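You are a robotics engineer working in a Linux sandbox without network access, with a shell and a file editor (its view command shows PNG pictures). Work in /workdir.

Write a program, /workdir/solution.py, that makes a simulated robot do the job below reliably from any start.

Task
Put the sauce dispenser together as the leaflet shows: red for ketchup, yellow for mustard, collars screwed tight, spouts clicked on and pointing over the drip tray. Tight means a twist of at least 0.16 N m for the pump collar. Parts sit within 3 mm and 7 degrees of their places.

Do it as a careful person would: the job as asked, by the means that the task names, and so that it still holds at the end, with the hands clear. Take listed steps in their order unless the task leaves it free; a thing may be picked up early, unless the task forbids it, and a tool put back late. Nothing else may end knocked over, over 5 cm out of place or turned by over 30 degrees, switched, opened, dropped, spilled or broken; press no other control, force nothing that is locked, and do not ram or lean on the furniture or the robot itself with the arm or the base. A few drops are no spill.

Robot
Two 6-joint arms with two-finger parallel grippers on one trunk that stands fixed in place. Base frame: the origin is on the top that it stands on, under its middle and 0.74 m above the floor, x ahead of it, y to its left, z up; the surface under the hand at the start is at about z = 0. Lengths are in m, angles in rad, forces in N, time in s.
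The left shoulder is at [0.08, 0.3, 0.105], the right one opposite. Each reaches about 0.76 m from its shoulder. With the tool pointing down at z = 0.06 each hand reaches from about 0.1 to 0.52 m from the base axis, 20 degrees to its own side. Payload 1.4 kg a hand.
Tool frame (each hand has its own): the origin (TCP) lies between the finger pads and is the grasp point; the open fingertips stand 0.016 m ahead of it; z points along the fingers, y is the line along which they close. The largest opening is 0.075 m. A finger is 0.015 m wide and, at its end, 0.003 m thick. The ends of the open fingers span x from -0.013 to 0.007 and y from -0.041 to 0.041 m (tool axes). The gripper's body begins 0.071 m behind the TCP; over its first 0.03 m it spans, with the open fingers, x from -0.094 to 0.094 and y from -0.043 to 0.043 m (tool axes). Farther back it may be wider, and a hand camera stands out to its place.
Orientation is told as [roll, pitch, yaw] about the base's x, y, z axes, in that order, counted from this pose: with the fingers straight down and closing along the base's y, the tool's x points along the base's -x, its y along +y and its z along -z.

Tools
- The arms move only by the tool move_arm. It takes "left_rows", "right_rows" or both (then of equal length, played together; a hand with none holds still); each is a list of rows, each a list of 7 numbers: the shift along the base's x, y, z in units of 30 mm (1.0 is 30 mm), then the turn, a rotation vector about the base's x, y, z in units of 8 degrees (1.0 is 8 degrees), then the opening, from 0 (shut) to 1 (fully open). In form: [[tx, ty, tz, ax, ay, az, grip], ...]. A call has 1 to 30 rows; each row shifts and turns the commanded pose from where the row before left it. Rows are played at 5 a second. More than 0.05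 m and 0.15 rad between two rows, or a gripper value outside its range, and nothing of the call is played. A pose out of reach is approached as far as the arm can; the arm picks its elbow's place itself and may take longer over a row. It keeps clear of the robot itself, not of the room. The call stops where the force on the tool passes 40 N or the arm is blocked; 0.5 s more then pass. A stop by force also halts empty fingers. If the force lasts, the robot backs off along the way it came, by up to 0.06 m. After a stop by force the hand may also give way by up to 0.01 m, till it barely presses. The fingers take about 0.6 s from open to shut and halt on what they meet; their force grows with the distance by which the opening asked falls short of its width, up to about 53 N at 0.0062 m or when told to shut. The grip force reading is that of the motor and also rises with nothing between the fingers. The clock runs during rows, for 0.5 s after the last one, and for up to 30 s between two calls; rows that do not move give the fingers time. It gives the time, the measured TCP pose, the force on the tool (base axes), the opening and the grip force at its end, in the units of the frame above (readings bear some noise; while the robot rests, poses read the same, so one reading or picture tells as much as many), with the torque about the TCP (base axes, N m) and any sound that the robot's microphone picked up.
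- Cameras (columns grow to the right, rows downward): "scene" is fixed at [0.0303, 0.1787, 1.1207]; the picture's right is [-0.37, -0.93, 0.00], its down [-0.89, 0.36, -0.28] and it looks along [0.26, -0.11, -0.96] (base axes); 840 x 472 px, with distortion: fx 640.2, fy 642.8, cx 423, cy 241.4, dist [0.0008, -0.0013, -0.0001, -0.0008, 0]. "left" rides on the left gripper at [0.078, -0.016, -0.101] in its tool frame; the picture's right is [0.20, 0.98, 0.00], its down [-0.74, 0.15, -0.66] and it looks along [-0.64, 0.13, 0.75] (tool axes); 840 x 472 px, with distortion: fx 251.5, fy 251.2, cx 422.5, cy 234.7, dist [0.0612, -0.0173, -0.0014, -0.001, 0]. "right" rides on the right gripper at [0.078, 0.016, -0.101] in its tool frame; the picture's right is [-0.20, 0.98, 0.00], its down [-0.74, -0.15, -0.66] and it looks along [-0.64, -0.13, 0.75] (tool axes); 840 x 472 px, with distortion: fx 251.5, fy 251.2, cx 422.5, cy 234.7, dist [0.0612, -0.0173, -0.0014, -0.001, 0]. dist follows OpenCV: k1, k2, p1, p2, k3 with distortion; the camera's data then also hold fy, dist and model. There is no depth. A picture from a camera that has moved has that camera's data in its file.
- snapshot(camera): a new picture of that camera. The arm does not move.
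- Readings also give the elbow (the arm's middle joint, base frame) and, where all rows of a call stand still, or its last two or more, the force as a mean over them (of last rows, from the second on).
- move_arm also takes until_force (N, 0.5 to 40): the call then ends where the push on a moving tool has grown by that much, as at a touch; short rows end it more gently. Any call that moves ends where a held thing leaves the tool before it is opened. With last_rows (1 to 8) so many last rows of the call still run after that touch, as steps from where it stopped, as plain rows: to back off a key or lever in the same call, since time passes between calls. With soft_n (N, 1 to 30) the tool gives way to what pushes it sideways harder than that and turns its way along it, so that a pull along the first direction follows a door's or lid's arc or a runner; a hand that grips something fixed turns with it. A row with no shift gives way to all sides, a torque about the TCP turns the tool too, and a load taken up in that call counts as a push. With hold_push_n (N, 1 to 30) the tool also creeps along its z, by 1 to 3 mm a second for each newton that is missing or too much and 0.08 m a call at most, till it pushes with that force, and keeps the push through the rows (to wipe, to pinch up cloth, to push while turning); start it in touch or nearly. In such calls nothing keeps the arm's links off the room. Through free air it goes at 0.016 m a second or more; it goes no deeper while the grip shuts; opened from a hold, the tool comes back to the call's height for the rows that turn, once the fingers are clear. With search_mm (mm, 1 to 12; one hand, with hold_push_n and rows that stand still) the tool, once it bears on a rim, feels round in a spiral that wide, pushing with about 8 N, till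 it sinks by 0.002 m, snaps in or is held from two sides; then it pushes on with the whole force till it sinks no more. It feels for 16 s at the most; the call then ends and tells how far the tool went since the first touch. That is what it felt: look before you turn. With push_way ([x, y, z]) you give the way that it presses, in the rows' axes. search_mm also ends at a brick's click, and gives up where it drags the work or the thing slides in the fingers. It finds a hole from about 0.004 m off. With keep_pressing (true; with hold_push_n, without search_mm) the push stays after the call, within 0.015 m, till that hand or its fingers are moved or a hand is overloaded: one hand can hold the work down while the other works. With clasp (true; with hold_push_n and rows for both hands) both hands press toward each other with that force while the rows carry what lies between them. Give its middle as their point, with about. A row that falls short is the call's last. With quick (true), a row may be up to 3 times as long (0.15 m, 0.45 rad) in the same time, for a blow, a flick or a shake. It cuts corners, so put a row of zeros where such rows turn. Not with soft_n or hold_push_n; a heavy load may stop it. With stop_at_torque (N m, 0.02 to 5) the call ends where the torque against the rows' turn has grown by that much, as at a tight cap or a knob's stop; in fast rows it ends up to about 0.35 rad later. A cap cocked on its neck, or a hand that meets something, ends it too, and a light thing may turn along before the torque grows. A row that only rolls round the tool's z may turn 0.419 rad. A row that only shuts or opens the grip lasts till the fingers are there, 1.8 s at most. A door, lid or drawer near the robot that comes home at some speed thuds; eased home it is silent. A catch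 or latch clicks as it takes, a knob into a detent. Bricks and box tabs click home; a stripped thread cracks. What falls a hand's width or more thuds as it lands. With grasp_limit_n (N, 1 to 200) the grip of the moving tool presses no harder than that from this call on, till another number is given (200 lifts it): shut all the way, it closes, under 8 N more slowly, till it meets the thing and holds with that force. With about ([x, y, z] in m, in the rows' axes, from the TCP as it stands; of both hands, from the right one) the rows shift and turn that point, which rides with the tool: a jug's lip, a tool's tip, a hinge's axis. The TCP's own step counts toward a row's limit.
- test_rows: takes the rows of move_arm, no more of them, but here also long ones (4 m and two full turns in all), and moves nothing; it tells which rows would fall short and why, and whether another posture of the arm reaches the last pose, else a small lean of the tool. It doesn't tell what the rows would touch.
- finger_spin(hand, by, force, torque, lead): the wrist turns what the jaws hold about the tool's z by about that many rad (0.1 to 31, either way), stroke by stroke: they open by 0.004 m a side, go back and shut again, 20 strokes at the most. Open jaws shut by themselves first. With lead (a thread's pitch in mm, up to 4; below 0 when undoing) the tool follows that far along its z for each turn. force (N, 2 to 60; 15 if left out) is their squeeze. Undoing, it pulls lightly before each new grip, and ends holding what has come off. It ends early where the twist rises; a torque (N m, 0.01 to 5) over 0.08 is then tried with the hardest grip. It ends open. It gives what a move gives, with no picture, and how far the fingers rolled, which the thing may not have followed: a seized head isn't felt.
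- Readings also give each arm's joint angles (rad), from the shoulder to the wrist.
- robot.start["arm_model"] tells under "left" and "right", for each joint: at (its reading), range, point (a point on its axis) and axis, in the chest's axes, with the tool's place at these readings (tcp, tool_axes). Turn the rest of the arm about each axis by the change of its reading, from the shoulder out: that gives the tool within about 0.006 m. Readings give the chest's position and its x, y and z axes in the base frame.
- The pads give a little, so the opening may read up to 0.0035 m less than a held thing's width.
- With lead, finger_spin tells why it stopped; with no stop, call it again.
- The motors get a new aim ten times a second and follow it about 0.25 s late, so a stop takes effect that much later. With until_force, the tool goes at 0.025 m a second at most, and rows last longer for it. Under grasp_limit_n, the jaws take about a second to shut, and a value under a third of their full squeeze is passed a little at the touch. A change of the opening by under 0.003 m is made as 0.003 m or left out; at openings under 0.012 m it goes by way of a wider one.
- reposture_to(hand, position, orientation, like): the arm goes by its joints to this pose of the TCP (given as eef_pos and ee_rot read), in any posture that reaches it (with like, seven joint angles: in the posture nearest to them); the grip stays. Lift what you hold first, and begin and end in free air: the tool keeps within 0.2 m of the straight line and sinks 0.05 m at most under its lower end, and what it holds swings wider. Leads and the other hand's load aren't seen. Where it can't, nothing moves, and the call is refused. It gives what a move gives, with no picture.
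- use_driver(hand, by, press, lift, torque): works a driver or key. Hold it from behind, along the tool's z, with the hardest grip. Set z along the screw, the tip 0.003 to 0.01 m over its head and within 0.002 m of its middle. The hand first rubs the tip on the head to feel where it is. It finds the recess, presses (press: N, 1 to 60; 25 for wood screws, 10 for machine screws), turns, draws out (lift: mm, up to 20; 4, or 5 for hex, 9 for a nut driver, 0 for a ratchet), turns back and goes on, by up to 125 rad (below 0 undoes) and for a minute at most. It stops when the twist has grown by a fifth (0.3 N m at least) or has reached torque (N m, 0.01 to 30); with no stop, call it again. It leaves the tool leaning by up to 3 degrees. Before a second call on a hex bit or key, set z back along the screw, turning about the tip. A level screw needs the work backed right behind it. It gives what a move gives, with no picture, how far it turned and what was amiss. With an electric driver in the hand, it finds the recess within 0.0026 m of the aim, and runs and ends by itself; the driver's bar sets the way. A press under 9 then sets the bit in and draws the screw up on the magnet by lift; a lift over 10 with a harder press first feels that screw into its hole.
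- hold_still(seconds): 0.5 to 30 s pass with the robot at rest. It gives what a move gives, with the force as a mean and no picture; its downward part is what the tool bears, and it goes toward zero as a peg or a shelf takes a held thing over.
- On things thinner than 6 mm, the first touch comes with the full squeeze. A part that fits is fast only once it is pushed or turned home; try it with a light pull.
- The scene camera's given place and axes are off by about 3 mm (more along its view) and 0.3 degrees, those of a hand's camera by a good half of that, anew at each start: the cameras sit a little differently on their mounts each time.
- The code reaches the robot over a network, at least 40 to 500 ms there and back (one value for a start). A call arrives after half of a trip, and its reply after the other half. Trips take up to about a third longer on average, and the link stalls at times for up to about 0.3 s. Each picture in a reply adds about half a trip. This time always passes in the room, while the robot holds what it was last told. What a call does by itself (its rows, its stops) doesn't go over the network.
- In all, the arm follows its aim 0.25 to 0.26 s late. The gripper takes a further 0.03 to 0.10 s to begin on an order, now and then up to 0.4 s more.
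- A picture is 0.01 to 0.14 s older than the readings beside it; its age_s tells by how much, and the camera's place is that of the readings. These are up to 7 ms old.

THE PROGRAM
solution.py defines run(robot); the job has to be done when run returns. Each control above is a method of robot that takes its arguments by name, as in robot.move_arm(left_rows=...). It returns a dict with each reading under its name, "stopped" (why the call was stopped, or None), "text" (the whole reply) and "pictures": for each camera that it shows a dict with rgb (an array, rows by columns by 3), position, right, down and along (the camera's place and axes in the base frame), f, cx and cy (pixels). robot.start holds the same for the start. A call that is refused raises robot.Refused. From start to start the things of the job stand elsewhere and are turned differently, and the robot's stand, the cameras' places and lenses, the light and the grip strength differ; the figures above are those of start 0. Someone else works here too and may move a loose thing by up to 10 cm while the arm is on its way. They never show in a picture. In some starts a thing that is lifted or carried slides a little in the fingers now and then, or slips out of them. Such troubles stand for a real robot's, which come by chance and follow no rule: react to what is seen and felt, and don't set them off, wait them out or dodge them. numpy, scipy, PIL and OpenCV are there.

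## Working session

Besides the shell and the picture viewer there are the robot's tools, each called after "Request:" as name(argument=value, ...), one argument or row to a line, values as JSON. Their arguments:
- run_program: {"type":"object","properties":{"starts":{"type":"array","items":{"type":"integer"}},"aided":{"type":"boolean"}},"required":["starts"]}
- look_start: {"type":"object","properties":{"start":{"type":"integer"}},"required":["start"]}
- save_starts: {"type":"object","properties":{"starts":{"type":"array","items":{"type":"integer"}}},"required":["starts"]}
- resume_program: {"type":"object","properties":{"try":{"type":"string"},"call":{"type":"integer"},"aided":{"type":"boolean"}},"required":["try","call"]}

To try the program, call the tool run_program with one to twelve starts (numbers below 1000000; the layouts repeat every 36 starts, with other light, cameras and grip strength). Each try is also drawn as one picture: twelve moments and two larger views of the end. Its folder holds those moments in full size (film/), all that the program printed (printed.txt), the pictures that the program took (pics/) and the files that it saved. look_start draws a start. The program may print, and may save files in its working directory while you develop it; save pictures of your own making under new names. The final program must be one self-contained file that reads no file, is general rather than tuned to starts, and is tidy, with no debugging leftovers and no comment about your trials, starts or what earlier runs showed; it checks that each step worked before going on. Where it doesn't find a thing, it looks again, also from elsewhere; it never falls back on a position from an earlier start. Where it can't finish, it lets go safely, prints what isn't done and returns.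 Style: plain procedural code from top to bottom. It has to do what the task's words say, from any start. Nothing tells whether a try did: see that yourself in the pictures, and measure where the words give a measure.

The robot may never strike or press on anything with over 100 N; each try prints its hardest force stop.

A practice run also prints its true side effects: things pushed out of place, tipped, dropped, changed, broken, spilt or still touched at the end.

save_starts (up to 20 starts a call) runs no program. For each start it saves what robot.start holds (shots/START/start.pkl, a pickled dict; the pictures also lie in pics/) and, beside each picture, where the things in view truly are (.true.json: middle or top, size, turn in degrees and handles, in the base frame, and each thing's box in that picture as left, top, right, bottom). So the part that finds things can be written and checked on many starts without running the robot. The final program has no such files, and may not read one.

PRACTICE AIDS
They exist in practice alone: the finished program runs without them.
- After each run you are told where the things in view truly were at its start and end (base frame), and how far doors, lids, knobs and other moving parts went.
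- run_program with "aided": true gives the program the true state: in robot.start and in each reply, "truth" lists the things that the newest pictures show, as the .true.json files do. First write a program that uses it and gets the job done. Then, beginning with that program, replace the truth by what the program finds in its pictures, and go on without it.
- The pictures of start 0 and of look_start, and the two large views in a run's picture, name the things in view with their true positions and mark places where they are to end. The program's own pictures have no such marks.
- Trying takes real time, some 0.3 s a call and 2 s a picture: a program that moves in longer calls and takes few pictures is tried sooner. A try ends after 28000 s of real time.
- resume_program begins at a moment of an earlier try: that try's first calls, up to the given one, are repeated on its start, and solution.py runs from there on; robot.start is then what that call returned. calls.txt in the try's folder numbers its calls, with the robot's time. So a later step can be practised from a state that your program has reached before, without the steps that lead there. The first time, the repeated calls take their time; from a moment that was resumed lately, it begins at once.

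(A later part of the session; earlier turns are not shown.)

```bash
cd /workdir && cat src/d_motion.py src/e_sight.py src/f_plan.py
```

```text
# ---------------------------------------------------------------- moving

def read_pose(reply, hand):
    axes = Rotation.from_euler("xyz", reply[hand + "_ee_rot"]).as_matrix()
    return pose(reply[hand + "_eef_pos"], axes) @ DOWN


def take_readings(reply):
    S.reply = reply
    S.snaps += "snap" in reply["text"] or "click" in reply["text"]
    for hand in SIDE:
        S.q[hand] = solve_joints(hand, read_pose(reply, hand))
        S.opening[hand] = reply[hand + "_opening"]
        if S.held[hand]:
            S.held[hand].T = tool_now(hand) @ S.held[hand].in_hand


def begin(robot):
    S.robot, S.snaps, S.scene_error, S.room = robot, 0, np.zeros(6), np.ones(MAP_SIZE)
    S.things, S.missing, S.ghosts, S.failed = [], [new_thing(*wanted) for wanted in WANTED], [], []
    S.dispenser = S.missing[0]
    S.q, S.opening, S.held, S.synced = {}, {}, dict.fromkeys(SIDE), dict.fromkeys(SIDE, False)
    S.grip = dict.fromkeys(SIDE, 1.0)
    S.kick = {hand: np.array([KICK, KICK]) for hand in SIDE}
    S.calibration = {hand: np.zeros(15) for hand in SIDE}
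    S.slack = {hand: np.eye(4) for hand in SIDE}  # what the last picture showed of an arm's remaining error
    take_readings(robot.start)
    S.home, S.command = dict(S.q), dict(S.q)
    S.mount = {hand: inv(read_pose(robot.start, hand)) @ camera_pose(robot.start["pictures"][hand]) for hand in SIDE}


def tool_now(hand):
    return tool_at(hand, S.q[hand])


def rows_through(hand, commands):
    """Rows of move_arm that take the commanded joint angles through the given ones."""
    rows, before = [], S.command[hand]
    for q in np.clip(commands, JOINT_LOW + 0.004, JOINT_HIGH - 0.004):
        for count in range(1, 200):
            poses = links(hand, np.linspace(before, q, count + 1))[-1]
            shifts = np.diff(poses[:, :3, 3], axis=0)
            turns = Rotation.from_matrix(poses[1:, :3, :3] @ np.swapaxes(poses[:-1, :3, :3], 1, 2)).as_rotvec()
            if norm(shifts, axis=1).max() < 0.048 and norm(turns, axis=1).max() < 0.145:
                break
        rows += np.c_[shifts / 0.03, turns / (8 * DEG), [S.grip[hand]] * count].tolist()
        before = q
    S.command[hand] = before
    return rows


def send(hand, commands, **options):
    """Plays joint commands. False if the call was cut short; the command is then no longer known."""
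    rows = rows_through(hand, commands)
    for k in range(0, len(rows), 30):
        take_readings(S.robot.move_arm(**{hand + "_rows": rows[k:k + 30]}, **options))
        if S.reply["stopped"] or "would meet" in S.reply["text"] or (abs(S.q[hand] - S.command[hand]) > 0.35).any():
            S.command, S.synced = dict(S.q), dict.fromkeys(SIDE, False)
            return False
    return True


def resync(hand):
    """Where the command isn't known: commands the pose that the hand has."""
    if S.synced[hand]:
        return
    q = np.clip(S.q[hand], JOINT_LOW + 0.05, JOINT_HIGH - 0.05)
    T = links(hand, q)[-1]
    angles = Rotation.from_matrix((T @ inv(DOWN))[:3, :3]).as_euler("xyz")
    try:
        take_readings(S.robot.reposture_to(hand=hand, position=T[:3, 3].tolist(), orientation=angles.tolist(),
                                           like=S.reply[hand + "_joint angles"]))
    except S.robot.Refused:
        return
    S.command[hand], S.synced[hand] = q, True


def leading(hand, path):
    """Commands for a path of joint readings, each leading its joint by the friction."""
    before, lead, commands = S.q[hand], np.zeros(6), []
    for q in path:
        moving = abs(q - before) > 2.5e-3
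        lead = np.where(moving, np.sign(q - before) * FRICTION, lead)
        before = np.where(moving, q, before)
        commands.append(q + lead)
    return np.array(commands + commands[-1:]) + DROOP


def follow(hand, path):
    """Moves along a path of joint readings. The last command lies where friction holds the joints best."""
    resync(hand)
    return send(hand, [*leading(hand, path), path[-1] + DROOP])


def relax(hand):
    resync(hand)
    send(hand, [S.q[hand] + DROOP])


def line_to(hand, goal, step=12 * MM):
    """Joint readings along the straight line to the goal, or None if it leaves the arm's reach."""
    start = tool_now(hand)
    whole = difference(goal, start)
    count = int(max(norm(whole[:3]) / step, norm(whole[3:]) / (6 * step))) + 1
    path = joints_for(hand, np.array([nudged(start, whole * min(k / (count - 0.6), 1)) for k in range(1, count + 1)]))
    return path if joint_room(path).min() > -0.03 else None


def glide(hand, goal, step=12 * MM):
    path = line_to(hand, goal, step)
    return path is not None and follow(hand, path)


def pulse(hand, steps):
    """Jogs joints by small steps: a short command past their stiction, then back to rest."""
    resync(hand)
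    start, way = S.q[hand], np.sign(steps)
    which = (way > 0).astype(int), np.arange(6)
    rest = start + DROOP + steps
    send(hand, [rest + way * S.kick[hand][which], rest])
    short = (start + steps - S.q[hand]) * way
    S.kick[hand][which] = np.clip(S.kick[hand][which] + np.clip(0.8 * short, -4e-3, 4e-3), 0.6 * KICK, 1.6 * KICK)


JOINT_SETS = [list(joints) for n in (1, 2, 3, 4) for joints in combinations(range(6), n)]


def trim(hand, goal, point, weights):
    """Brings a point of the tool nearer to where the goal pose has it, by the joints that do so most surely.

    weights (6x6) says how much each part of the error matters.
    """
    J = weights @ jacobian(hand, point)
    wanted = weights @ difference(goal @ shift(*point), tool_now(hand) @ shift(*point))
    options = []
    for joints in JOINT_SETS:
        steps = np.zeros(6)
        steps[joints] = np.linalg.lstsq(J[:, joints], wanted, rcond=None)[0]
        scatter = norm(J, axis=0) * (steps != 0) * (JUMP + 0.2 * abs(steps))
        options.append((norm(J @ steps - wanted) ** 2 + 0.5 * scatter @ scatter, steps))
    steps = min(options, key=lambda option: option[0])[1]
    pulse(hand, steps * min(1, 0.03 / abs(steps).max()))


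def settle(hand, goal, within=1.5 * MM, tries=6):
    """Brings the tool to the goal by its readings. True if it gets that close."""
    weights = np.diag([1, 1, 1, 0.03, 0.03, 0.03])
    for attempt in range(tries + 1):
        miss = norm(weights @ difference(goal, tool_now(hand)))
        if miss < within or attempt == tries:
            return miss < within
        S.synced[hand] &= attempt != 3
        if miss > 9 * MM:
            glide(hand, goal)
        else:
            trim(hand, goal, np.zeros(3), weights)


def set_grip(hand, opening, force=200):
    S.grip[hand] = float(np.clip(opening / FULL_OPENING, 0, 1))
    take_readings(S.robot.move_arm(**{hand + "_rows": [[0.0] * 6 + [S.grip[hand]]] * 2}, grasp_limit_n=force))


# ---------------------------------------------------------------- pictures

FINGER_HULLS = [np.array(points) * MM for points in (
    [[7, 0, 16], [7, 3, 16], [-4, 0, 15], [-4, 3, 15], [8, 0, -15], [8, 7, -15], [-22, 0, -15], [-22, 7, -15]],
    [[8, 0, -15], [8, 7, -15], [-22, 0, -15], [-22, 7, -15], [8, 25, -53], [8, 26, -70], [8, 0, -70], [-55, 0, -70],
     [-55, 26, -70]])]
BODY_HULL = corners(box([-94, -48, -110], [8, 48, -63]))


def camera_pose(picture):
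    axes = np.array([picture["right"], picture["down"], picture["along"]]).T
    return pose(picture["position"], Rotation.from_matrix(axes).as_matrix())


def project(view, points):
    p = (points - view.T[:3, 3]) @ view.T[:3, :3]
    xy = p[..., :2] / np.maximum(p[..., 2:], 1e-3)
    x, y = xy[..., 0], xy[..., 1]
    k1, k2, p1, p2, k3 = view.dist
    r2 = np.minimum(x * x + y * y, 4.2)
    scale = 1 + r2 * (k1 + r2 * (k2 + r2 * k3))
    bent = np.stack([x * scale + 2 * p1 * x * y + p2 * (r2 + 2 * x * x),
                     y * scale + p1 * (r2 + 2 * y * y) + 2 * p2 * x * y], -1)
    return np.clip(bent * view.f + view.centre, -3000, 3000)


def depth_in(view, points):
    return (points - view.T[:3, 3]) @ view.T[:3, 2]


def at_pixels(image, pixels, outside=0):
    x, y = np.round(pixels[..., 0]).astype(int), np.round(pixels[..., 1]).astype(int)
    inside = (x >= 2) & (y >= 2) & (x < image.shape[1] - 2) & (y < image.shape[0] - 2)
    return np.where(inside, image[y * inside, x * inside], outside)


def paint(mask, pixels):
    cv2.fillConvexPoly(mask, cv2.convexHull(np.round(pixels * 16).astype(np.int32)), 1, shift=4)


def robot_mask(view):
    """The pixels that the robot may cover."""
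    mask = np.zeros(view.image.shape[:2], np.uint8)
    groups = [(TRUNK_BALLS[:, :3], TRUNK_BALLS[:, 3])]
    for hand in SIDE:
        centres, radii = arm_balls(hand, S.q[hand], hand_balls(hand, S.opening[hand]))
        if hand == view.camera:
            tool = view.T @ inv(nudged(S.mount[hand], S.calibration[hand][9:]))
            fingers = [(hull + [0, S.opening[hand] / 2, 0]) * [1, s, 1] for hull in FINGER_HULLS for s in (-1, 1)]
            for hull in fingers + [BODY_HULL]:
                paint(mask, project(view, apply(tool, hull)))
            centres, radii = centres[:6], radii[:6]
        else:
            radii = radii + np.where(np.arange(len(radii)) < ARM_BALL_COUNT, 15, 8) * MM
        groups.append((centres, radii))
        plate = base_of(hand) + CORNERS * [0.04, 0.105, 0.002]
        if depth_in(view, plate).min() > 0.02:
            paint(mask, project(view, plate))
    for centres, radii in groups:
        for centre, radius in zip(centres - view.T[:3, 3], radii):
            if centre @ view.T[:3, 2] > 1.2 * radius:
                rim = CIRCLE[::3] @ axes_along(centre).T * radius / np.sqrt(1 - (radius / norm(centre)) ** 2)
                paint(mask, project(view, view.T[:3, 3] + centre + rim))
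    return cv2.dilate(mask, np.ones((3, 3) if view.camera == "scene" else (7, 7))) > 0


def view_of(camera, picture):
    view = SimpleNamespace(camera=camera, image=cv2.GaussianBlur(picture["rgb"].astype(np.float32), (0, 0), 0.6),
                           f=np.array([picture["f"], picture.get("fy", picture["f"])]),
                           centre=np.array([picture["cx"], picture["cy"]]), dist=picture.get("dist", np.zeros(5)),
                           given=camera_pose(picture), tones=None)
    if camera == "scene":
        view.T = nudged(view.given, S.scene_error)
    else:
        view.q = S.q[camera] = solve_joints(camera, view.given @ inv(S.mount[camera]))
        view.T = camera_at(camera, view.q, S.calibration[camera])
        if S.held[camera]:
            S.held[camera].T = tool_now(camera) @ S.held[camera].in_hand
    view.robot = robot_mask(view)
    view.n = D.n  #DEV
    return view


def look(camera):
    return view_of(camera, S.robot.snapshot(camera=camera)["pictures"][camera])


# ---------------------------------------------------------------- fitting shapes to edges

SWELL = {"spring": 1.0}  # by how many pixels a whole outline may look wider or narrower; a quarter for the rest
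TRUST = 0.1  # neighbouring edge points err alike, so each counts for this much of a measurement
SHINY = ("ball", "spring")  # these mirror their surroundings and show few true edges


def in_the_way(view, points, but):
    """Which points other things hide."""
    eye, hidden = view.T[:3, 3], np.zeros(len(points), bool)
    rays = (points - eye) / norm(points - eye, axis=1, keepdims=True)
    for thing in S.things:
        near = norm(np.cross(rays, middle_of(thing) - eye), axis=1) < RADIUS[thing.kind]
        if thing is not but and near.any():
            back = inv(thing.T)
            hidden[near] |= hides(thing.kind, apply(back, points[near]), apply(back, eye))
    return hidden


def edge_offsets(view, pixels, normals, reach, outermost):
    """Along each normal: the distance to the likeliest edge in the picture, and its strength."""
    pitch = 0.5 if reach <= 6 else 1.0
    along = np.arange(-reach - 1, reach + 1.01, pitch)
    profile = 0
    for side in (-1, 0, 1):
        grid = ((pixels + side * normals[:, ::-1] * [1, -1])[:, None] + along[:, None] * normals[:, None]).astype(np.float32)
        profile = profile + cv2.remap(view.image, grid, None, cv2.INTER_LINEAR, borderMode=cv2.BORDER_REPLICATE) / 3
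    slope = norm(profile[:, 2:] - profile[:, :-2], axis=2) / (2 * pitch)
    before, here, after, along = slope[:, :-2], slope[:, 1:-1], slope[:, 2:], along[2:-2]
    merit = ((here >= before) & (here > after)) * np.sqrt(here)
    merit = np.minimum(merit, 3) * np.exp(along / 2 / reach) if outermost else merit * np.exp(-(along / reach) ** 2)
    best = np.arange(len(pixels)), merit.argmax(1)
    a, b, c = before[best], here[best], after[best]
    return along[best[1]] + pitch * np.clip(0.5 * (a - c) / np.minimum(a - 2 * b + c, -1e-6), -0.5, 0.5), b * (merit[best] > 0)


def sharp_edges(kind, points, steps, eye):
    """Of a part's edges, those with something farther off behind them: its silhouette, and the near inside of the tray's rim."""
    across = np.cross(steps, points - eye)
    sides = (points - eye) @ (across / norm(across, axis=1, keepdims=True)).T
    sharp = np.minimum(sides.max(0), -sides.min(0)) < 0.3 * MM
    if kind == "tray":
        inner = (abs(points[:, :2]) < POINTS[kind].max(0)[:2] - MM).all(1)
        sharp = np.where(inner, across[:, 2] * np.cross(steps, points)[:, 2] < 0, sharp)
    return sharp


def edge_terms(view, thing, pivot, reach):
    """For the thing's visible edges: how they move as it shifts and turns about the pivot, and where the picture has them."""
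    eye = apply(inv(thing.T), view.T[:3, 3])
    local, steps = outline(thing.kind, eye)
    points = apply(thing.T, local)
    pixels = project(view, points)
    seen = ~at_pixels(view.robot, pixels, True)
    if seen.sum() < 8:
        return None
    tangents = (project(view, points + 0.1 * steps @ thing.T[:3, :3].T) - pixels) * 10
    length = norm(tangents, axis=1) + 1e-9
    normals = tangents[:, ::-1] * [1, -1] / length[:, None]
    normals *= np.sign(((pixels - pixels.mean(0)) * normals).sum(1, keepdims=True))
    if thing.kind in ("tray", *SHINY):
        seen &= sharp_edges(thing.kind, local, steps, eye)
    seen[seen] = ~hides(thing.kind, local[seen], eye)
    seen[seen] = ~in_the_way(view, points[seen], thing)
    if seen.sum() < 8:
        return None
    points, pixels, normals = points[seen], pixels[seen], normals[seen]
    pull = np.stack([((project(view, points + 1e-5 * e) - pixels) * normals).sum(1) / 1e-5 for e in np.eye(3)], 1)
    offsets, strength = edge_offsets(view, pixels, normals, reach, thing.kind in SHINY)
    return SimpleNamespace(J=np.c_[pull, np.cross(points - pivot, pull)], offsets=offsets, strength=strength,
                           points=points, pixels=pixels, normals=normals, spacing=np.minimum(length[seen] / 3, 1))


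def all_edges(view, things, pivot, reach):
    found = [terms for terms in (edge_terms(view, thing, pivot, reach) for thing in things) if terms]
    return found and SimpleNamespace(**{name: np.concatenate([getattr(t, name) for t in found]) for name in vars(found[0])})


def edge_scorer(view, things):
    """The things' visible edge points, and a function that rates pixels for them by the edges that the picture has near there."""
    terms = all_edges(view, things, np.zeros(3), 2)
    if not terms:
        return np.zeros((0, 3)), lambda pixels: pixels.sum((-1, -2))
    dx, dy = (cv2.Sobel(view.image, -1, *d) / 8 for d in ((1, 0), (0, 1)))
    maps = [cv2.GaussianBlur(np.minimum(norm(dx * np.cos(a) + dy * np.sin(a), axis=2), 8), (0, 0), 3) for a in np.arange(4) * np.pi / 4]
    maps = np.array([m - across for m, across in zip(maps, maps[2:] + maps[:2])]) * ~view.robot
    bins = np.round(np.arctan2(terms.normals[::2, 1], terms.normals[::2, 0]) * 4 / np.pi).astype(int) % 4

    def rate(pixels):
        x, y = np.moveaxis(np.clip(pixels, 0, np.array(maps.shape[:0:-1]) - 1).astype(int), -1, 0)
        return maps[bins, y, x] @ terms.spacing[::2]

    return terms.points[::2], rate


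def confirmed(found):
    """The share of the expected edges that the picture shows."""
    return sum(t.spacing @ ((abs(t.offsets) < 0.9) & (t.strength > 2.5)) for t in found) / (1 + sum(t.spacing.sum() for t in found))


def robust(terms, residuals, reach):
    return terms.spacing * np.minimum(terms.strength / 8, 1) ** 2 / 0.6 ** 2 / (1 + (residuals / (0.35 * reach)) ** 2) ** 2


def refine(view, things, frame, doubt, start=np.zeros(6), reaches=(5, 3, 2, 2)):
    """The motion that lays the things, moved as one, over the picture's edges.

    doubt is the spread of its shift (mm) and turn (degrees) in the frame's axes, about the
    frame's origin. Also gives the share of the expected edges that the picture then confirms.
    """
    axes = np.kron(np.eye(2), frame[:3, :3])
    swell = SWELL.get(things[0].kind, 0.25)
    belief = block_diag(axes @ np.diag(np.multiply(doubt, [MM] * 3 + [DEG] * 3) ** -2) @ axes.T, swell ** -2)
    moved, x, match = SimpleNamespace(**vars(view)), np.array(start), 0.0
    for reach in reaches:
        moved.T = frame @ inv(nudged(frame, x)) @ view.T
        terms = all_edges(moved, things, frame[:3, 3], reach)
        if not terms:
            break
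        J, step = np.c_[terms.J, np.ones(len(terms.J))], np.zeros(7)
        for _ in range(4):
            weighted = J.T * robust(terms, terms.offsets - J @ step, reach) * TRUST
            step = np.linalg.solve(weighted @ J + belief, weighted @ terms.offsets - belief @ np.r_[x, 0])
        terms.offsets -= np.clip(step[6], -2 * swell, 2 * swell)
        x, match = x + step[:6], confirmed([terms])
    return nudged(frame, x) @ inv(frame), match


def likely_starts(view, things, frame, doubt):
    """Of many motions within about twice the doubt, some unlike ones that lay the things over edges."""
    points, rate = edge_scorer(view, things)
    spread = np.where(np.greater(doubt, 1), doubt, 0) * ([2 * MM] * 3 + [2 * DEG] * 3)
    steps = np.random.default_rng(0).normal(size=(4000, 6)) * spread @ np.kron(np.eye(2), frame[:3, :3].T)
    pixels = project(view, points + steps[:, None, :3] + np.cross(steps[:, None, 3:], points - frame[:3, 3]))
    chosen = []
    for k in np.argsort(-rate(pixels))[:150 if len(points) else 0]:
        if len(chosen) < 8 and all(norm(pixels[k] - pixels[other], axis=1).mean() > 5 for other in chosen):
            chosen.append(k)
    return steps[chosen]


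def refit(view, things, frame, doubt, start, enough=0.65):
    """refine(), but where the fit is poor it is tried again from other starts."""
    fits = [refine(view, things, frame, doubt, start, (7, 4, 2, 2))]
    if fits[0][1] < enough:
        fits += [refine(view, things, frame, np.multiply(doubt, 2), other, (7, 4, 2, 2)) for other in likely_starts(view, things, frame, doubt)]
        log("    refit", things[0].kind, np.round([fit[1] for fit in fits], 2))  #DEV
    best = max(fits, key=lambda fit: fit[1])
    return best if best[1] > fits[0][1] + 0.05 else fits[0]


def fit_near(view, thing, nominal, frame, doubt, enough=0.55):
    """Fits the thing to the picture, from where it is believed to be and drawn toward the nominal pose."""
    start = difference(thing.T @ inv(nominal) @ frame, frame)
    thing.T = nominal
    motion, match = refit(view, [thing], frame, doubt, start, enough)
    thing.T = motion @ nominal
    return match


# ---------------------------------------------------------------- keeping clear

CELL, MAP_CORNER, MAP_SIZE = 0.01, np.array([0, -0.9, 0.005]), (100, 180, 36)
VOXELS = np.stack(np.indices(MAP_SIZE), -1) * CELL + MAP_CORNER
SURFACE_BALLS = {kind: np.insert(outline(kind, np.array([1, 0.3, 0.5]))[0][::5], 3, 2 * MM, axis=1) for kind in SHAPES}


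def gap_to_things(centres, radii, skip=None):
    """For each ball, the gap to the nearest thing on the table; gaps over 6 cm aren't told apart."""
    radii = np.broadcast_to(radii, centres.shape[:-1])
    cells = np.clip(np.round((centres - MAP_CORNER) / CELL).astype(int), 0, np.subtract(MAP_SIZE, 1))
    gap = S.room[tuple(np.moveaxis(cells, -1, 0))] + norm(centres - MAP_CORNER - cells * CELL, axis=-1) - CELL - radii
    for thing in S.things:
        near = norm(centres - middle_of(thing), axis=-1) < RADIUS[thing.kind] + radii + 0.06
        if thing is not skip and thing.state != "held" and near.any():
            gap[near] = np.minimum(gap[near], distance_to(thing.kind, apply(inv(thing.T), centres[near])) - radii[near])
    return np.minimum(gap, 0.06)


def gap_between(centres, radii, others, other_radii):
    squares = (centres ** 2).sum(-1)[..., None] - 2 * centres @ np.swapaxes(others, -1, -2) + (others ** 2).sum(-1)[..., None, :]
    return (np.sqrt(np.maximum(squares, 0)) - radii[:, None] - other_radii).min((-1, -2))


def clearance(hand, q, opening, skip=None, other_arm=False, at_work=False):
    """For each row of joint readings, the least gap between the arm (with what it holds) and all else.

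    at_work, what it holds is left out, and the nearness of the table counts for less.
    """
    on_tool, held = hand_balls(hand, opening), S.held[hand]
    on_tool[2 * len(FINGER_BALLS):, 3] += 5 * MM
    if held and not at_work:
        on_tool = np.vstack([on_tool, np.c_[apply(held.in_hand, SURFACE_BALLS[held.kind][:, :3]), SURFACE_BALLS[held.kind][:, 3]]])
    centres, radii = arm_balls(hand, q, on_tool)
    gap = gap_between(centres[:, ARM_BALL_COUNT:], radii[ARM_BALL_COUNT:], centres[:, :6], radii[:6] + 15 * MM)
    centres, radii = centres[:, 2:], radii[2:]
    gap = np.minimum(gap, gap_between(centres, radii, TRUNK_BALLS[:, :3], TRUNK_BALLS[:, 3] + 8 * MM))
    others, sizes = arm_balls(OTHER[hand], S.q[OTHER[hand]], hand_balls(OTHER[hand], FULL_OPENING))
    gap = np.minimum(gap, gap_between(centres, radii + 40 * MM, others[:2], sizes[:2]))
    if other_arm:
        gap = np.minimum(gap, gap_between(centres, radii + 25 * MM, others, sizes))
    over_table = (centres[..., 2] - radii + 2 * MM) * (4 if at_work else 1)
    return np.minimum(gap, np.minimum(over_table, gap_to_things(centres, radii, skip)).min(1))


def leg(a, b):
    return np.linspace(a, b, int(abs((b - a) * [1.5, 1.5, 1, 0.7, 0.6, 0.4]).max() / 0.04) + 2)


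TUCKED = np.array([0, -0.75, 1.75, 1.2, 0, 0])
JOINT_LIFTS = np.pad([[0, 0], [-0.15, 0], [-0.2, 0.15], [-0.35, 0], [-0.45, 0.35], [-0.6, 0], [0, -0.3], [-0.2, -0.4], [-0.8, 0.4],
                      [-1, 0.3], [-1.3, 0.6]], ((0, 0), (1, 3)))
TOOL_LIFTS = shift(*np.array([[0, 0, 60], [0, 0, 130], [30, 0, 120], [-30, 0, 120], [0, 30, 120], [0, -30, 120]]).T * MM)


def ways_out(hand, q):
    """Joint readings that may lie in freer air than q."""
    lifted = joints_for(hand, TOOL_LIFTS @ tool_at(hand, q))
    return np.clip(np.vstack([q + JOINT_LIFTS, lifted[joint_room(lifted) > 0], np.r_[q[0], TUCKED[1:]]]),
                   np.minimum(JOINT_LOW + 0.05, q), np.maximum(JOINT_HIGH - 0.05, q))


def find_path(hand, goal):
    """Joint readings that lead to the goal through free air, or None."""
    start = S.q[hand]
    ends = np.array([start, goal])
    places, gaps = tool_at(hand, ends)[:, :3, 3], clearance(hand, ends, S.opening[hand], other_arm=True)
    outs, ins = ways_out(hand, start), ways_out(hand, goal)
    pairs = sorted(((a, b) for a in outs for b in ins), key=lambda p: norm(p[0] - start) + norm(p[1] - p[0]) + norm(goal - p[1]))
    for margin in (30 * MM, 15 * MM, 6 * MM, 2 * MM):
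        checked = {}

        def free(a, b):
            key = a.tobytes() + b.tobytes()
            if key not in checked:
                path = leg(a, b)
                away = norm(tool_at(hand, path)[:, None, :3, 3] - places, axis=2)
                needed = np.minimum(margin, (gaps - 3 * MM + away * margin / 0.12).min(1))
                checked[key] = (clearance(hand, path, S.opening[hand], other_arm=True) >= needed).all()
            return checked[key]

        for a, b in pairs:
            if free(start, a) and free(b, goal) and free(a, b):
                return [a, b, goal]
    return None


def travel(hand, goal):
    """Takes the arm to the given joint readings, round what is in the way."""
    resync(hand)
    corners_of_path = find_path(hand, goal) if joint_room(goal) > -0.03 else None
    if corners_of_path is None:
        return False
    path, before = [], S.q[hand]
    for q in corners_of_path:
        if norm(q - before) > 1e-6:
            path += [before + (q - before) * share for share in (0.06, 0.94, 1)]
            before = q
    arrived = not path or follow(hand, path)
    S.synced[hand] = False  # the command drifts in long, fast moves
    return arrived


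def park(hand, swings=(0.9, 0.5, 1.3, 0, -0.4)):
    """Folds the arm up, out of the other one's and the scene camera's way."""
    for swing in swings:
        goal = TUCKED + [swing * SIDE[hand], 0, 0, 0, 0, 0]
        if abs(S.q[hand] - goal).max() < 0.1:
            return True
        if clearance(hand, goal[None], S.opening[hand], other_arm=True)[0] > 30 * MM and travel(hand, goal):
            return True
    return False
```

```bash
cd /workdir && cat src/g_find.py src/h_calib.py
```

```text
# ---------------------------------------------------------------- finding things

WANTED = [("dispenser", None), ("tray", None), ("plunger", "red"), ("plunger", "yellow"), ("spout", "red"), ("spout", "yellow"),
          ("rest", None)] + [(kind, None) for kind in ("collar", "barrel", "ball", "spring") for _ in range(2)]
TONES = {"dispenser": "plain", "tray": "dark", "collar": "dark", "barrel": "light", "rest": "light", "spring": "plain", "ball": "plain"}
HEADINGS = {"dispenser": np.arange(0, 360, 30), "spout": np.arange(0, 360, 8), "tray": np.arange(0, 180, 12), "rest": np.arange(0, 180, 20)}
GRID_STEP, REST_TOP = 4 * MM, 14 * MM
SEARCH_GRID = np.stack(np.meshgrid(np.arange(-0.16, 0.92, GRID_STEP), np.arange(-0.85, 0.85, GRID_STEP), [0], indexing="ij"), -1)[:, :, 0]
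IN_REACH = np.minimum(*[norm(SEARCH_GRID - base_of(hand), axis=2) for hand in SIDE]) < 0.85
WORK_AREA = SEARCH_GRID[70:190:4, 90:340:4].reshape(-1, 3)


def ramp(values, low, high):
    return np.clip((values - low) / (high - low), 0, 1)


def tones(view):
    """For each tone, how much each pixel has it, as against the blue of the table."""
    if view.tones is None:
        red, green, blue = np.moveaxis(np.log(view.image + 6), -1, 0)
        measures = np.array([red - blue, red - green, green - blue, (red + green + blue) / 3])
        pixels = project(view, WORK_AREA)
        pixels = pixels[~at_pixels(view.robot, pixels, True) & ~in_the_way(view, WORK_AREA, None)]
        samples = np.array([at_pixels(m, pixels) for m in measures]) if len(pixels) > 30 else measures[:, ~view.robot]
        table = np.median(samples[:, samples[0] <= np.median(samples[0])], axis=1)
        warmth, redness, yellowness, brightness = measures - table[:, None, None]
        red, yellow = ramp(redness, 0.5, 0.8), ramp(yellowness, 0.55, 0.95)
        grey = 1 - np.maximum(red, yellow)
        dark = grey * ramp(-brightness, 0.2, 0.6) * ramp(warmth, 0.05, 0.2)
        other = np.maximum(ramp(warmth, 0.08, 0.28), ramp(-brightness, 0.6, 1.0))
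        view.tones = {"red": red * (1 - yellow), "yellow": yellow, "other": other, "plain": grey * other, "dark": dark,
                      "light": grey * other * ramp(brightness, -0.5, 0.1)}
    return view.tones


def silhouettes(view, kind, T):
    """The pixels of the corners of each convex piece of a part."""
    if kind == "ball":
        centre = apply(T, MIDDLE[kind])
        return [project(view, centre + mirrored_horizon(view.T[:3, 3] - centre) * MIDDLE[kind][2])]
    hulls = [points[depth_in(view, points) > 4 * MM] for points in (apply(T, hull) for hull in HULLS[kind])]
    return [project(view, points) for points in hulls if len(points)]


def off_white(view, rest):
    """The pixels of the ball rest's top without its holes, and how much each pixel differs from that top's white."""
    top, holes = np.zeros((2, *view.robot.shape), np.uint8)
    paint(top, project(view, apply(rest.T, CORNERS * [0.049, 0.019, 0] + [0, 0, REST_TOP])))
    for x in (-25 * MM, 25 * MM):
        paint(holes, project(view, apply(rest.T, CIRCLE * 7 * MM + [x, 0, REST_TOP])))
    top, brightness = top > holes, np.log(view.image.mean(2) + 6)
    return top, np.where(top, ramp(np.median(brightness[top]) - brightness, 0.08, 0.3), 1) if top.any() else 1


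def mask_known(views, sought=None):
    """Marks as free the pixels that show neither the robot nor a known thing. For a ball, the top of its rest is like the table."""
    for view in views:
        mask, view.unlike = view.robot.astype(np.uint8), 1
        for thing in sorted(S.things, key=lambda thing: thing.kind != "rest"):
            if thing is not sought and depth_in(view, middle_of(thing)) > 15 * MM - RADIUS[thing.kind]:
                for pixels in silhouettes(view, thing.kind, thing.T):
                    paint(mask, pixels)
                if thing.kind == "rest" and sought and sought.kind == "ball":
                    top, view.unlike = off_white(view, thing)
                    mask[top & ~view.robot] = 0
        view.free = cv2.dilate(mask, np.ones((3, 3))) == 0
        view.tone = sought and tones(view)[sought.colour or TONES[sought.kind]] * view.unlike
        view.other = tones(view)["other"] * view.unlike


def likeness(view, thing, T):
    """How well the thing's silhouette at T, in its tone, stands out from the table; and how much of it is in sight."""
    if depth_in(view, apply(T, POINTS[thing.kind])).min() < 15 * MM:
        return 0.0, 0.0
    pieces = silhouettes(view, thing.kind, T)
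    pixels = np.vstack(pieces)
    rim = int(np.clip(4 * MM * view.f[0] / norm(T[:3, 3] - view.T[:3, 3]), 2, 6))
    low, high = pixels.min(0).astype(int) - rim - 2, pixels.max(0).astype(int) + rim + 3
    (x0, y0), (x1, y1) = np.maximum(low, 0), np.minimum(high, view.free.shape[::-1])
    if min(x1 - x0, y1 - y0) < 3 or (high - low).max() > 1200:
        return 0.0, 0.0
    mask = np.zeros((high - low)[::-1], np.uint8)
    for piece in pieces:
        paint(mask, piece - low)
    window, inner = np.s_[y0:y1, x0:x1], np.s_[y0 - low[1]:y1 - low[1], x0 - low[0]:x1 - low[0]]
    inside = (mask[inner] > 0) & view.free[window]
    around = (cv2.dilate(mask, np.ones((2 * rim + 1,) * 2)) > mask)[inner] & view.free[window]
    if min(inside.sum(), around.sum()) < 12:
        return 0.0, 0.0
    tone, other = view.tone[window], view.other[window]
    return tone[inside].mean() - (0.6 * tone[around] + 0.4 * other[around]).mean(), inside.sum() / mask.sum()


def evidence(views, thing, T):
    """The likeness over all pictures, and how much of the thing they show in all."""
    scores, shares = np.array([likeness(view, thing, T) for view in views]).T
    return scores @ shares / (shares.sum() + 0.25), shares.sum()


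def climb(views, thing, T):
    """Shifts and turns the pose on the table till the silhouette fits best."""
    best = evidence(views, thing, T)[0]
    for size in np.array([16, 8, 4, 2, 1]) * MM:
        for _ in range(8 if size < RADIUS[thing.kind] / 2 else 0):
            steps, frame = np.array([-size, size]), shift(*apply(T, MIDDLE[thing.kind])) @ turn("z", heading(T))
            moves = [*shift(x=steps), *shift(y=steps)]
            if thing.kind in HEADINGS or lying(T):
                moves += [*turn("z", steps / RADIUS[thing.kind])]
            trials = frame @ np.array(moves) @ inv(frame) @ T
            merits = [evidence(views, thing, trial)[0] for trial in trials]
            if max(merits) <= best:
                break
            best, T = max(merits), trials[np.argmax(merits)]
    return T


def blobs(views, thing):
    """Places on the table where patches of the thing's tone and about its size show."""
    height = 0.09 if thing.kind == "dispenser" else MIDDLE[thing.kind][2]
    sums = 0
    for view in views:
        layers = np.dstack([view.tone, view.other, np.ones_like(view.free)])
        pixels = project(view, SEARCH_GRID + [0, 0, height]).astype(np.float32)
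        sums = sums + cv2.remap(layers * view.free[..., None], pixels, None, cv2.INTER_LINEAR)
    tone, other = np.moveaxis(sums[..., :2] / np.maximum(sums[..., 2:], 1), -1, 0)
    width = np.ptp(POINTS[thing.kind][:, :2], axis=0).min() / GRID_STEP
    too_wide = cv2.morphologyEx(np.where(sums[..., 2] < 0.9, 1, other), cv2.MORPH_OPEN, np.ones((int(0.75 * width) * 2 + 5,) * 2))
    size = 0.3 * width
    response = cv2.GaussianBlur(tone * (1 - too_wide), (0, 0), size) - 0.7 * cv2.GaussianBlur(other, (0, 0), 2.5 * size)
    peaks = (response == cv2.dilate(response, np.ones((2 * int(size) + 3,) * 2))) & (response > 0.08) & IN_REACH
    places = SEARCH_GRID[peaks][np.argsort(-response[peaks])]
    return [p for p in places if all(kind != thing.kind or norm(p - ghost) > 0.025 for kind, ghost in S.ghosts)][:10]


def fit_resting(view, thing, expected, lift=0.01):
    """Fits a thing that rests on a level top to the picture's edges, drawn toward the expected pose. Gives the share confirmed."""
    doubt = [3.5, 3.5, lift, 0.01, 0.01, 5 if thing.kind in HEADINGS or lying(thing.T) else 0.01]
    frame = shift(*apply(expected, MIDDLE[thing.kind]))
    start, thing.T = difference(thing.T @ inv(expected) @ frame, frame), expected
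    motion, match = refine(view, [thing], frame, doubt, start, (5, 3, 2, 2) if view.camera == "scene" else (8, 5, 3, 2, 2))
    thing.T = motion @ expected
    return match


def likely_poses(views, thing):
    """Poses on the table, or for a ball on its rest, in which the thing looks more or less like the pictures; the best first."""
    series = [turn("z", HEADINGS.get(thing.kind, np.zeros(1)) * DEG)]
    if thing.may_lie and thing.kind in LYING:
        series.append(turn("z", np.arange(0, 360, 15) * DEG) @ LYING[thing.kind])
    series = [shift(*place) @ poses for place in blobs(views, thing) for poses in series]
    if thing.kind == "ball":
        series += [rest.T @ shift(np.arange(-48, 49, 6) * MM, y * MM, REST_TOP) for rest in loose("rest") for y in range(-18, 19, 6)]
    starts = []
    for poses in series:
        merits = np.array([evidence(views, thing, T)[0] for T in poses])
        peaks = (merits >= np.roll(merits, 1)) & (merits >= np.roll(merits, -1)) | (thing is S.dispenser)
        starts += [(merit, T) for merit, T in zip(merits[peaks], poses[peaks]) if merit > 0.1]
    return [T for _, T in sorted(starts, key=lambda start: -start[0])]


def sightings(views, thing):
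    """Poses at which the pictures may show the thing, each with its merit."""
    for start in likely_poses(views, thing)[:18 if thing is S.dispenser else 10 if thing.may_lie else 5]:
        thing.T, match = climb(views, thing, start), 0.6
        if thing.kind not in SHINY:
            match = fit_resting(max(views, key=lambda view: detail(view, thing)), thing, thing.T)
        score = evidence(views, thing, thing.T)[0]
        D.cands.append((thing.kind, thing.colour, score, match, thing.T))  #DEV
        if score > {"ball": 0.5, "spring": 0.35}.get(thing.kind, 0.27) and match > 0.4:
            yield score + match, thing.T


def detail(view, thing):
    """How well a picture shows the thing: the share in sight, weighed by its size there."""
    return likeness(view, thing, thing.T)[1] ** 2 * view.f[0] / norm(view.T[:3, 3] - thing.T[:3, 3])


def lose(thing, may_lie=True):
    S.things = [other for other in S.things if other is not thing]
    S.missing.append(thing)
    thing.state, thing.may_lie = "loose", may_lie


def loose(kind=None):
    return [thing for thing in S.things if thing.state == "loose" and kind in (None, thing.kind)]


def update_map(views):
    """Forgets loose things that the pictures contradict, and looks in them for all that is missing."""
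    for thing in loose():
        mask_known(views, thing)
        score, seen = evidence(views, thing, thing.T)
        if seen > 0.6 and score < 0.1 and lowest(thing) < 3.5 * MM:
            log("  lost", thing.kind, thing.colour, round(score, 2), round(seen, 2), thing.T[:2, 3])  #DEV
            lose(thing)
    wanted, S.missing = sorted(S.missing, key=lambda thing: WANTED.index((thing.kind, thing.colour))), []
    for thing in wanted:
        mask_known(views, thing)
        found = list(sightings(views, thing))
        if found:
            thing.T = max(found, key=lambda sighting: sighting[0])[1]
            clear_room(thing)
            D.found(thing, found)  #DEV
        (S.things if found else S.missing).append(thing)
    for thing in S.things:
        if thing.state == "fitted":
            thing.T = S.dispenser.T @ thing.seat


def map_room(views):
    """Maps what else stands on the table: all that no picture sees the table through."""
    hidden, seen = VOXELS[..., 0] > 0.08, np.zeros(MAP_SIZE, bool)
    mask_known(views)
    for view in views:
        table = cv2.erode((view.other < 0.4).astype(np.uint8), np.ones((3, 3)))
        shows = at_pixels(view.free * (1 + table), project(view, VOXELS[hidden]))
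        seen[hidden] |= shows == 1
        hidden[hidden] = shows < 2
    set_room(ndimage.binary_opening(np.logical_and.accumulate(hidden & seen, axis=2), np.ones((3, 3, 3))))


def set_room(filled):
    S.room = ndimage.distance_transform_edt(~filled) * CELL if filled.any() else np.ones(MAP_SIZE)


def clear_room(thing):
    """Takes a thing that has now been found off the map of unknown things."""
    filled = S.room == 0
    own = distance_to(thing.kind, apply(inv(thing.T), VOXELS[filled])) < 25 * MM
    if own.any():
        filled[filled] = ~own
        set_room(ndimage.binary_opening(filled, np.ones((3, 3, 3))))


# ---------------------------------------------------------------- calibrating the arms

def landmarks():
    return [t for t in S.things if t.state == "loose" and t.kind not in ("spring", "ball")]


def tool_error(hand, q, calibration):
    return true_links(hand, q, calibration)[-1][:3, 3] - links(hand, q)[-1][:3, 3]


def guess_wrist(hand, views):
    """Tries the wrist's joint offsets on a grid, for those that lay the map best over the pictures' edges."""
    scorers = [(view, *edge_scorer(view, landmarks())) for view in views]

    def calibration_for(offsets):
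        calibration = np.r_[0, 0, 0, offsets, np.zeros(9)]
        calibration[6:9] = -tool_error(hand, S.home[hand], calibration)
        return calibration

    def merit(calibration):
        total = 0
        for view, points, rate in scorers:
            view.T = camera_at(hand, view.q, calibration)
            total += rate(project(view, points))
        return total

    best = np.zeros(3)
    for steps in (np.arange(-7.5, 7.6, 1.5), np.arange(-1, 1.1, 0.5)):
        grid = best + np.array(np.meshgrid(steps, steps, steps)).reshape(3, -1).T * DEG
        best = max(grid, key=lambda offsets: merit(calibration_for(offsets)))
    return calibration_for(best)


def adjust_all(views, reaches):
    """Fits the arms, the scene camera and the things' places to all pictures together.

    Gives for each picture the share of the expected edges that it confirms.
    """
    things = landmarks()
    first = {"left": 0, "right": 15, "scene": 30, "things": 36, "views": 36 + 3 * len(things)}
    doubt = np.r_[ARM_DOUBT, ARM_DOUBT, [4 * MM] * 3, [0.3 * DEG] * 3, [10 * MM, 10 * MM, 5 * DEG] * len(things),
                  ([0.5 * MM] * 3 + [0.15 * DEG] * 3) * len(views)]
    belief = np.diag(doubt ** -2.0)
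    for hand in SIDE:  # at the start, the tool is about where it is read
        J = np.zeros((3, len(doubt)))
        J[:, first[hand]:first[hand] + 15] = np.array([tool_error(hand, S.home[hand], e) - tool_error(hand, S.home[hand], 0 * e)
                                                       for e in np.eye(15) * 1e-5]).T / 1e-5
        belief += J.T @ J / (4 * MM) ** 2
    x = np.zeros(len(doubt))
    x[:36] = np.r_[S.calibration["left"], S.calibration["right"], S.scene_error]
    before = [thing.T for thing in things]

    def camera(k, x):
        view, at = views[k], first[views[k].camera]
        if view.camera == "scene":
            return nudged(view.given, x[at:at + 6])
        return nudged(camera_at(view.camera, view.q, x[at:at + 15]), x[first["views"] + 6 * k:][:6])

    for reach in reaches:
        blocks, matches = [], []
        for k, view in enumerate(views):
            view.T = camera(k, x)
            columns = np.r_[first[view.camera] + np.arange(6 if view.camera == "scene" else 15), first["views"] + 6 * k + np.arange(6)]
            moves = np.array([difference(camera(k, x + 1e-5 * (np.arange(len(x)) == c)), view.T) for c in columns]).T / 1e-5
            within = min(reach, 3) if view.camera == "scene" else reach
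            found = [(n, edge_terms(view, thing, thing.T[:3, 3], within)) for n, thing in enumerate(things)]
            found = [(n, terms) for n, terms in found if terms]
            for n, terms in found:
                lever = things[n].T[:3, 3] - view.T[:3, 3]
                J = -terms.J @ np.vstack([moves[:3] + np.cross(moves[3:].T, lever).T, moves[3:]])
                blocks.append((terms, within, np.c_[J, terms.J[:, [0, 1, 5]]], np.r_[columns, first["things"] + 3 * n + np.arange(3)]))
            matches.append(confirmed([terms for _, terms in found]))
        step = np.zeros(len(x))
        for _ in range(4):
            H, g = belief.copy(), -belief @ x
            for terms, within, J, columns in blocks:
                weighted = J.T * robust(terms, terms.offsets - J @ step[columns], within) * 0.3
                H[np.ix_(columns, columns)] += weighted @ J
                g[columns] += weighted @ terms.offsets
            step = np.linalg.solve(H, g)
        x += step
        for n, thing in enumerate(things):
            dx, dy, spin = x[first["things"] + 3 * n:][:3]
            thing.T = nudged(before[n], np.array([dx, dy, 0, 0, 0, spin]))
    S.calibration, S.scene_error = {"left": x[:15], "right": x[15:30]}, x[30:36]
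    return matches


def lookouts(hand, target):
    """Joint readings from which the hand's camera sees the target from above, in varied postures."""
    toward = target[:2] - base_of(hand)[:2]
    near = np.clip(norm(toward) - 0.16, 0.14, 0.4)
    for swing, out, height, tilt, roll in ((0, 0, 0.25, 20, 0), (0.45, 0.08, 0.22, 25, -55), (-0.45, 0.08, 0.22, 25, 55),
                                           (0.15, 0.12, 0.22, 30, -10), (-0.3, -0.05, 0.2, 10, 10), (0.5, 0, 0.2, 15, 0),
                                           (0, -0.08, 0.3, 30, 30), (0.2, -0.1, 0.26, 20, -30)):
        swung = shift(*base_of(hand)) @ turn("z", np.arctan2(toward[1], toward[0]) + swing * SIDE[hand])
        T = swung @ shift(max(near + out, 0.14), 0, height) @ turn("y", -(tilt + np.arange(0, 25, 5)) * DEG) @ DOWN @ turn("z", -roll * SIDE[hand] * DEG)
        q = joints_for(hand, T)
        q = q[joint_room(q) > 0.08]
        if len(q) and clearance(hand, q[:1], FULL_OPENING)[0] > 35 * MM:
            yield q[0]


def calibrate(scene_views):
    views = list(scene_views)
    for hand in SIDE:
        own = []
        for q in lookouts(hand, middle_of(S.dispenser)):
            if len(own) < 5 and travel(hand, q):
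                own.append(look(hand))
        park(hand)
        S.calibration[hand] = guess_wrist(hand, own)
        views += own
    matches = adjust_all(views, (10, 7, 5, 3, 2, 2))
    log("calibration", np.round(matches, 2), {h: (np.round(c[:6] / DEG, 2), np.round(c[6:12] / MM, 1)) for h, c in S.calibration.items()})  #DEV
    return views
```

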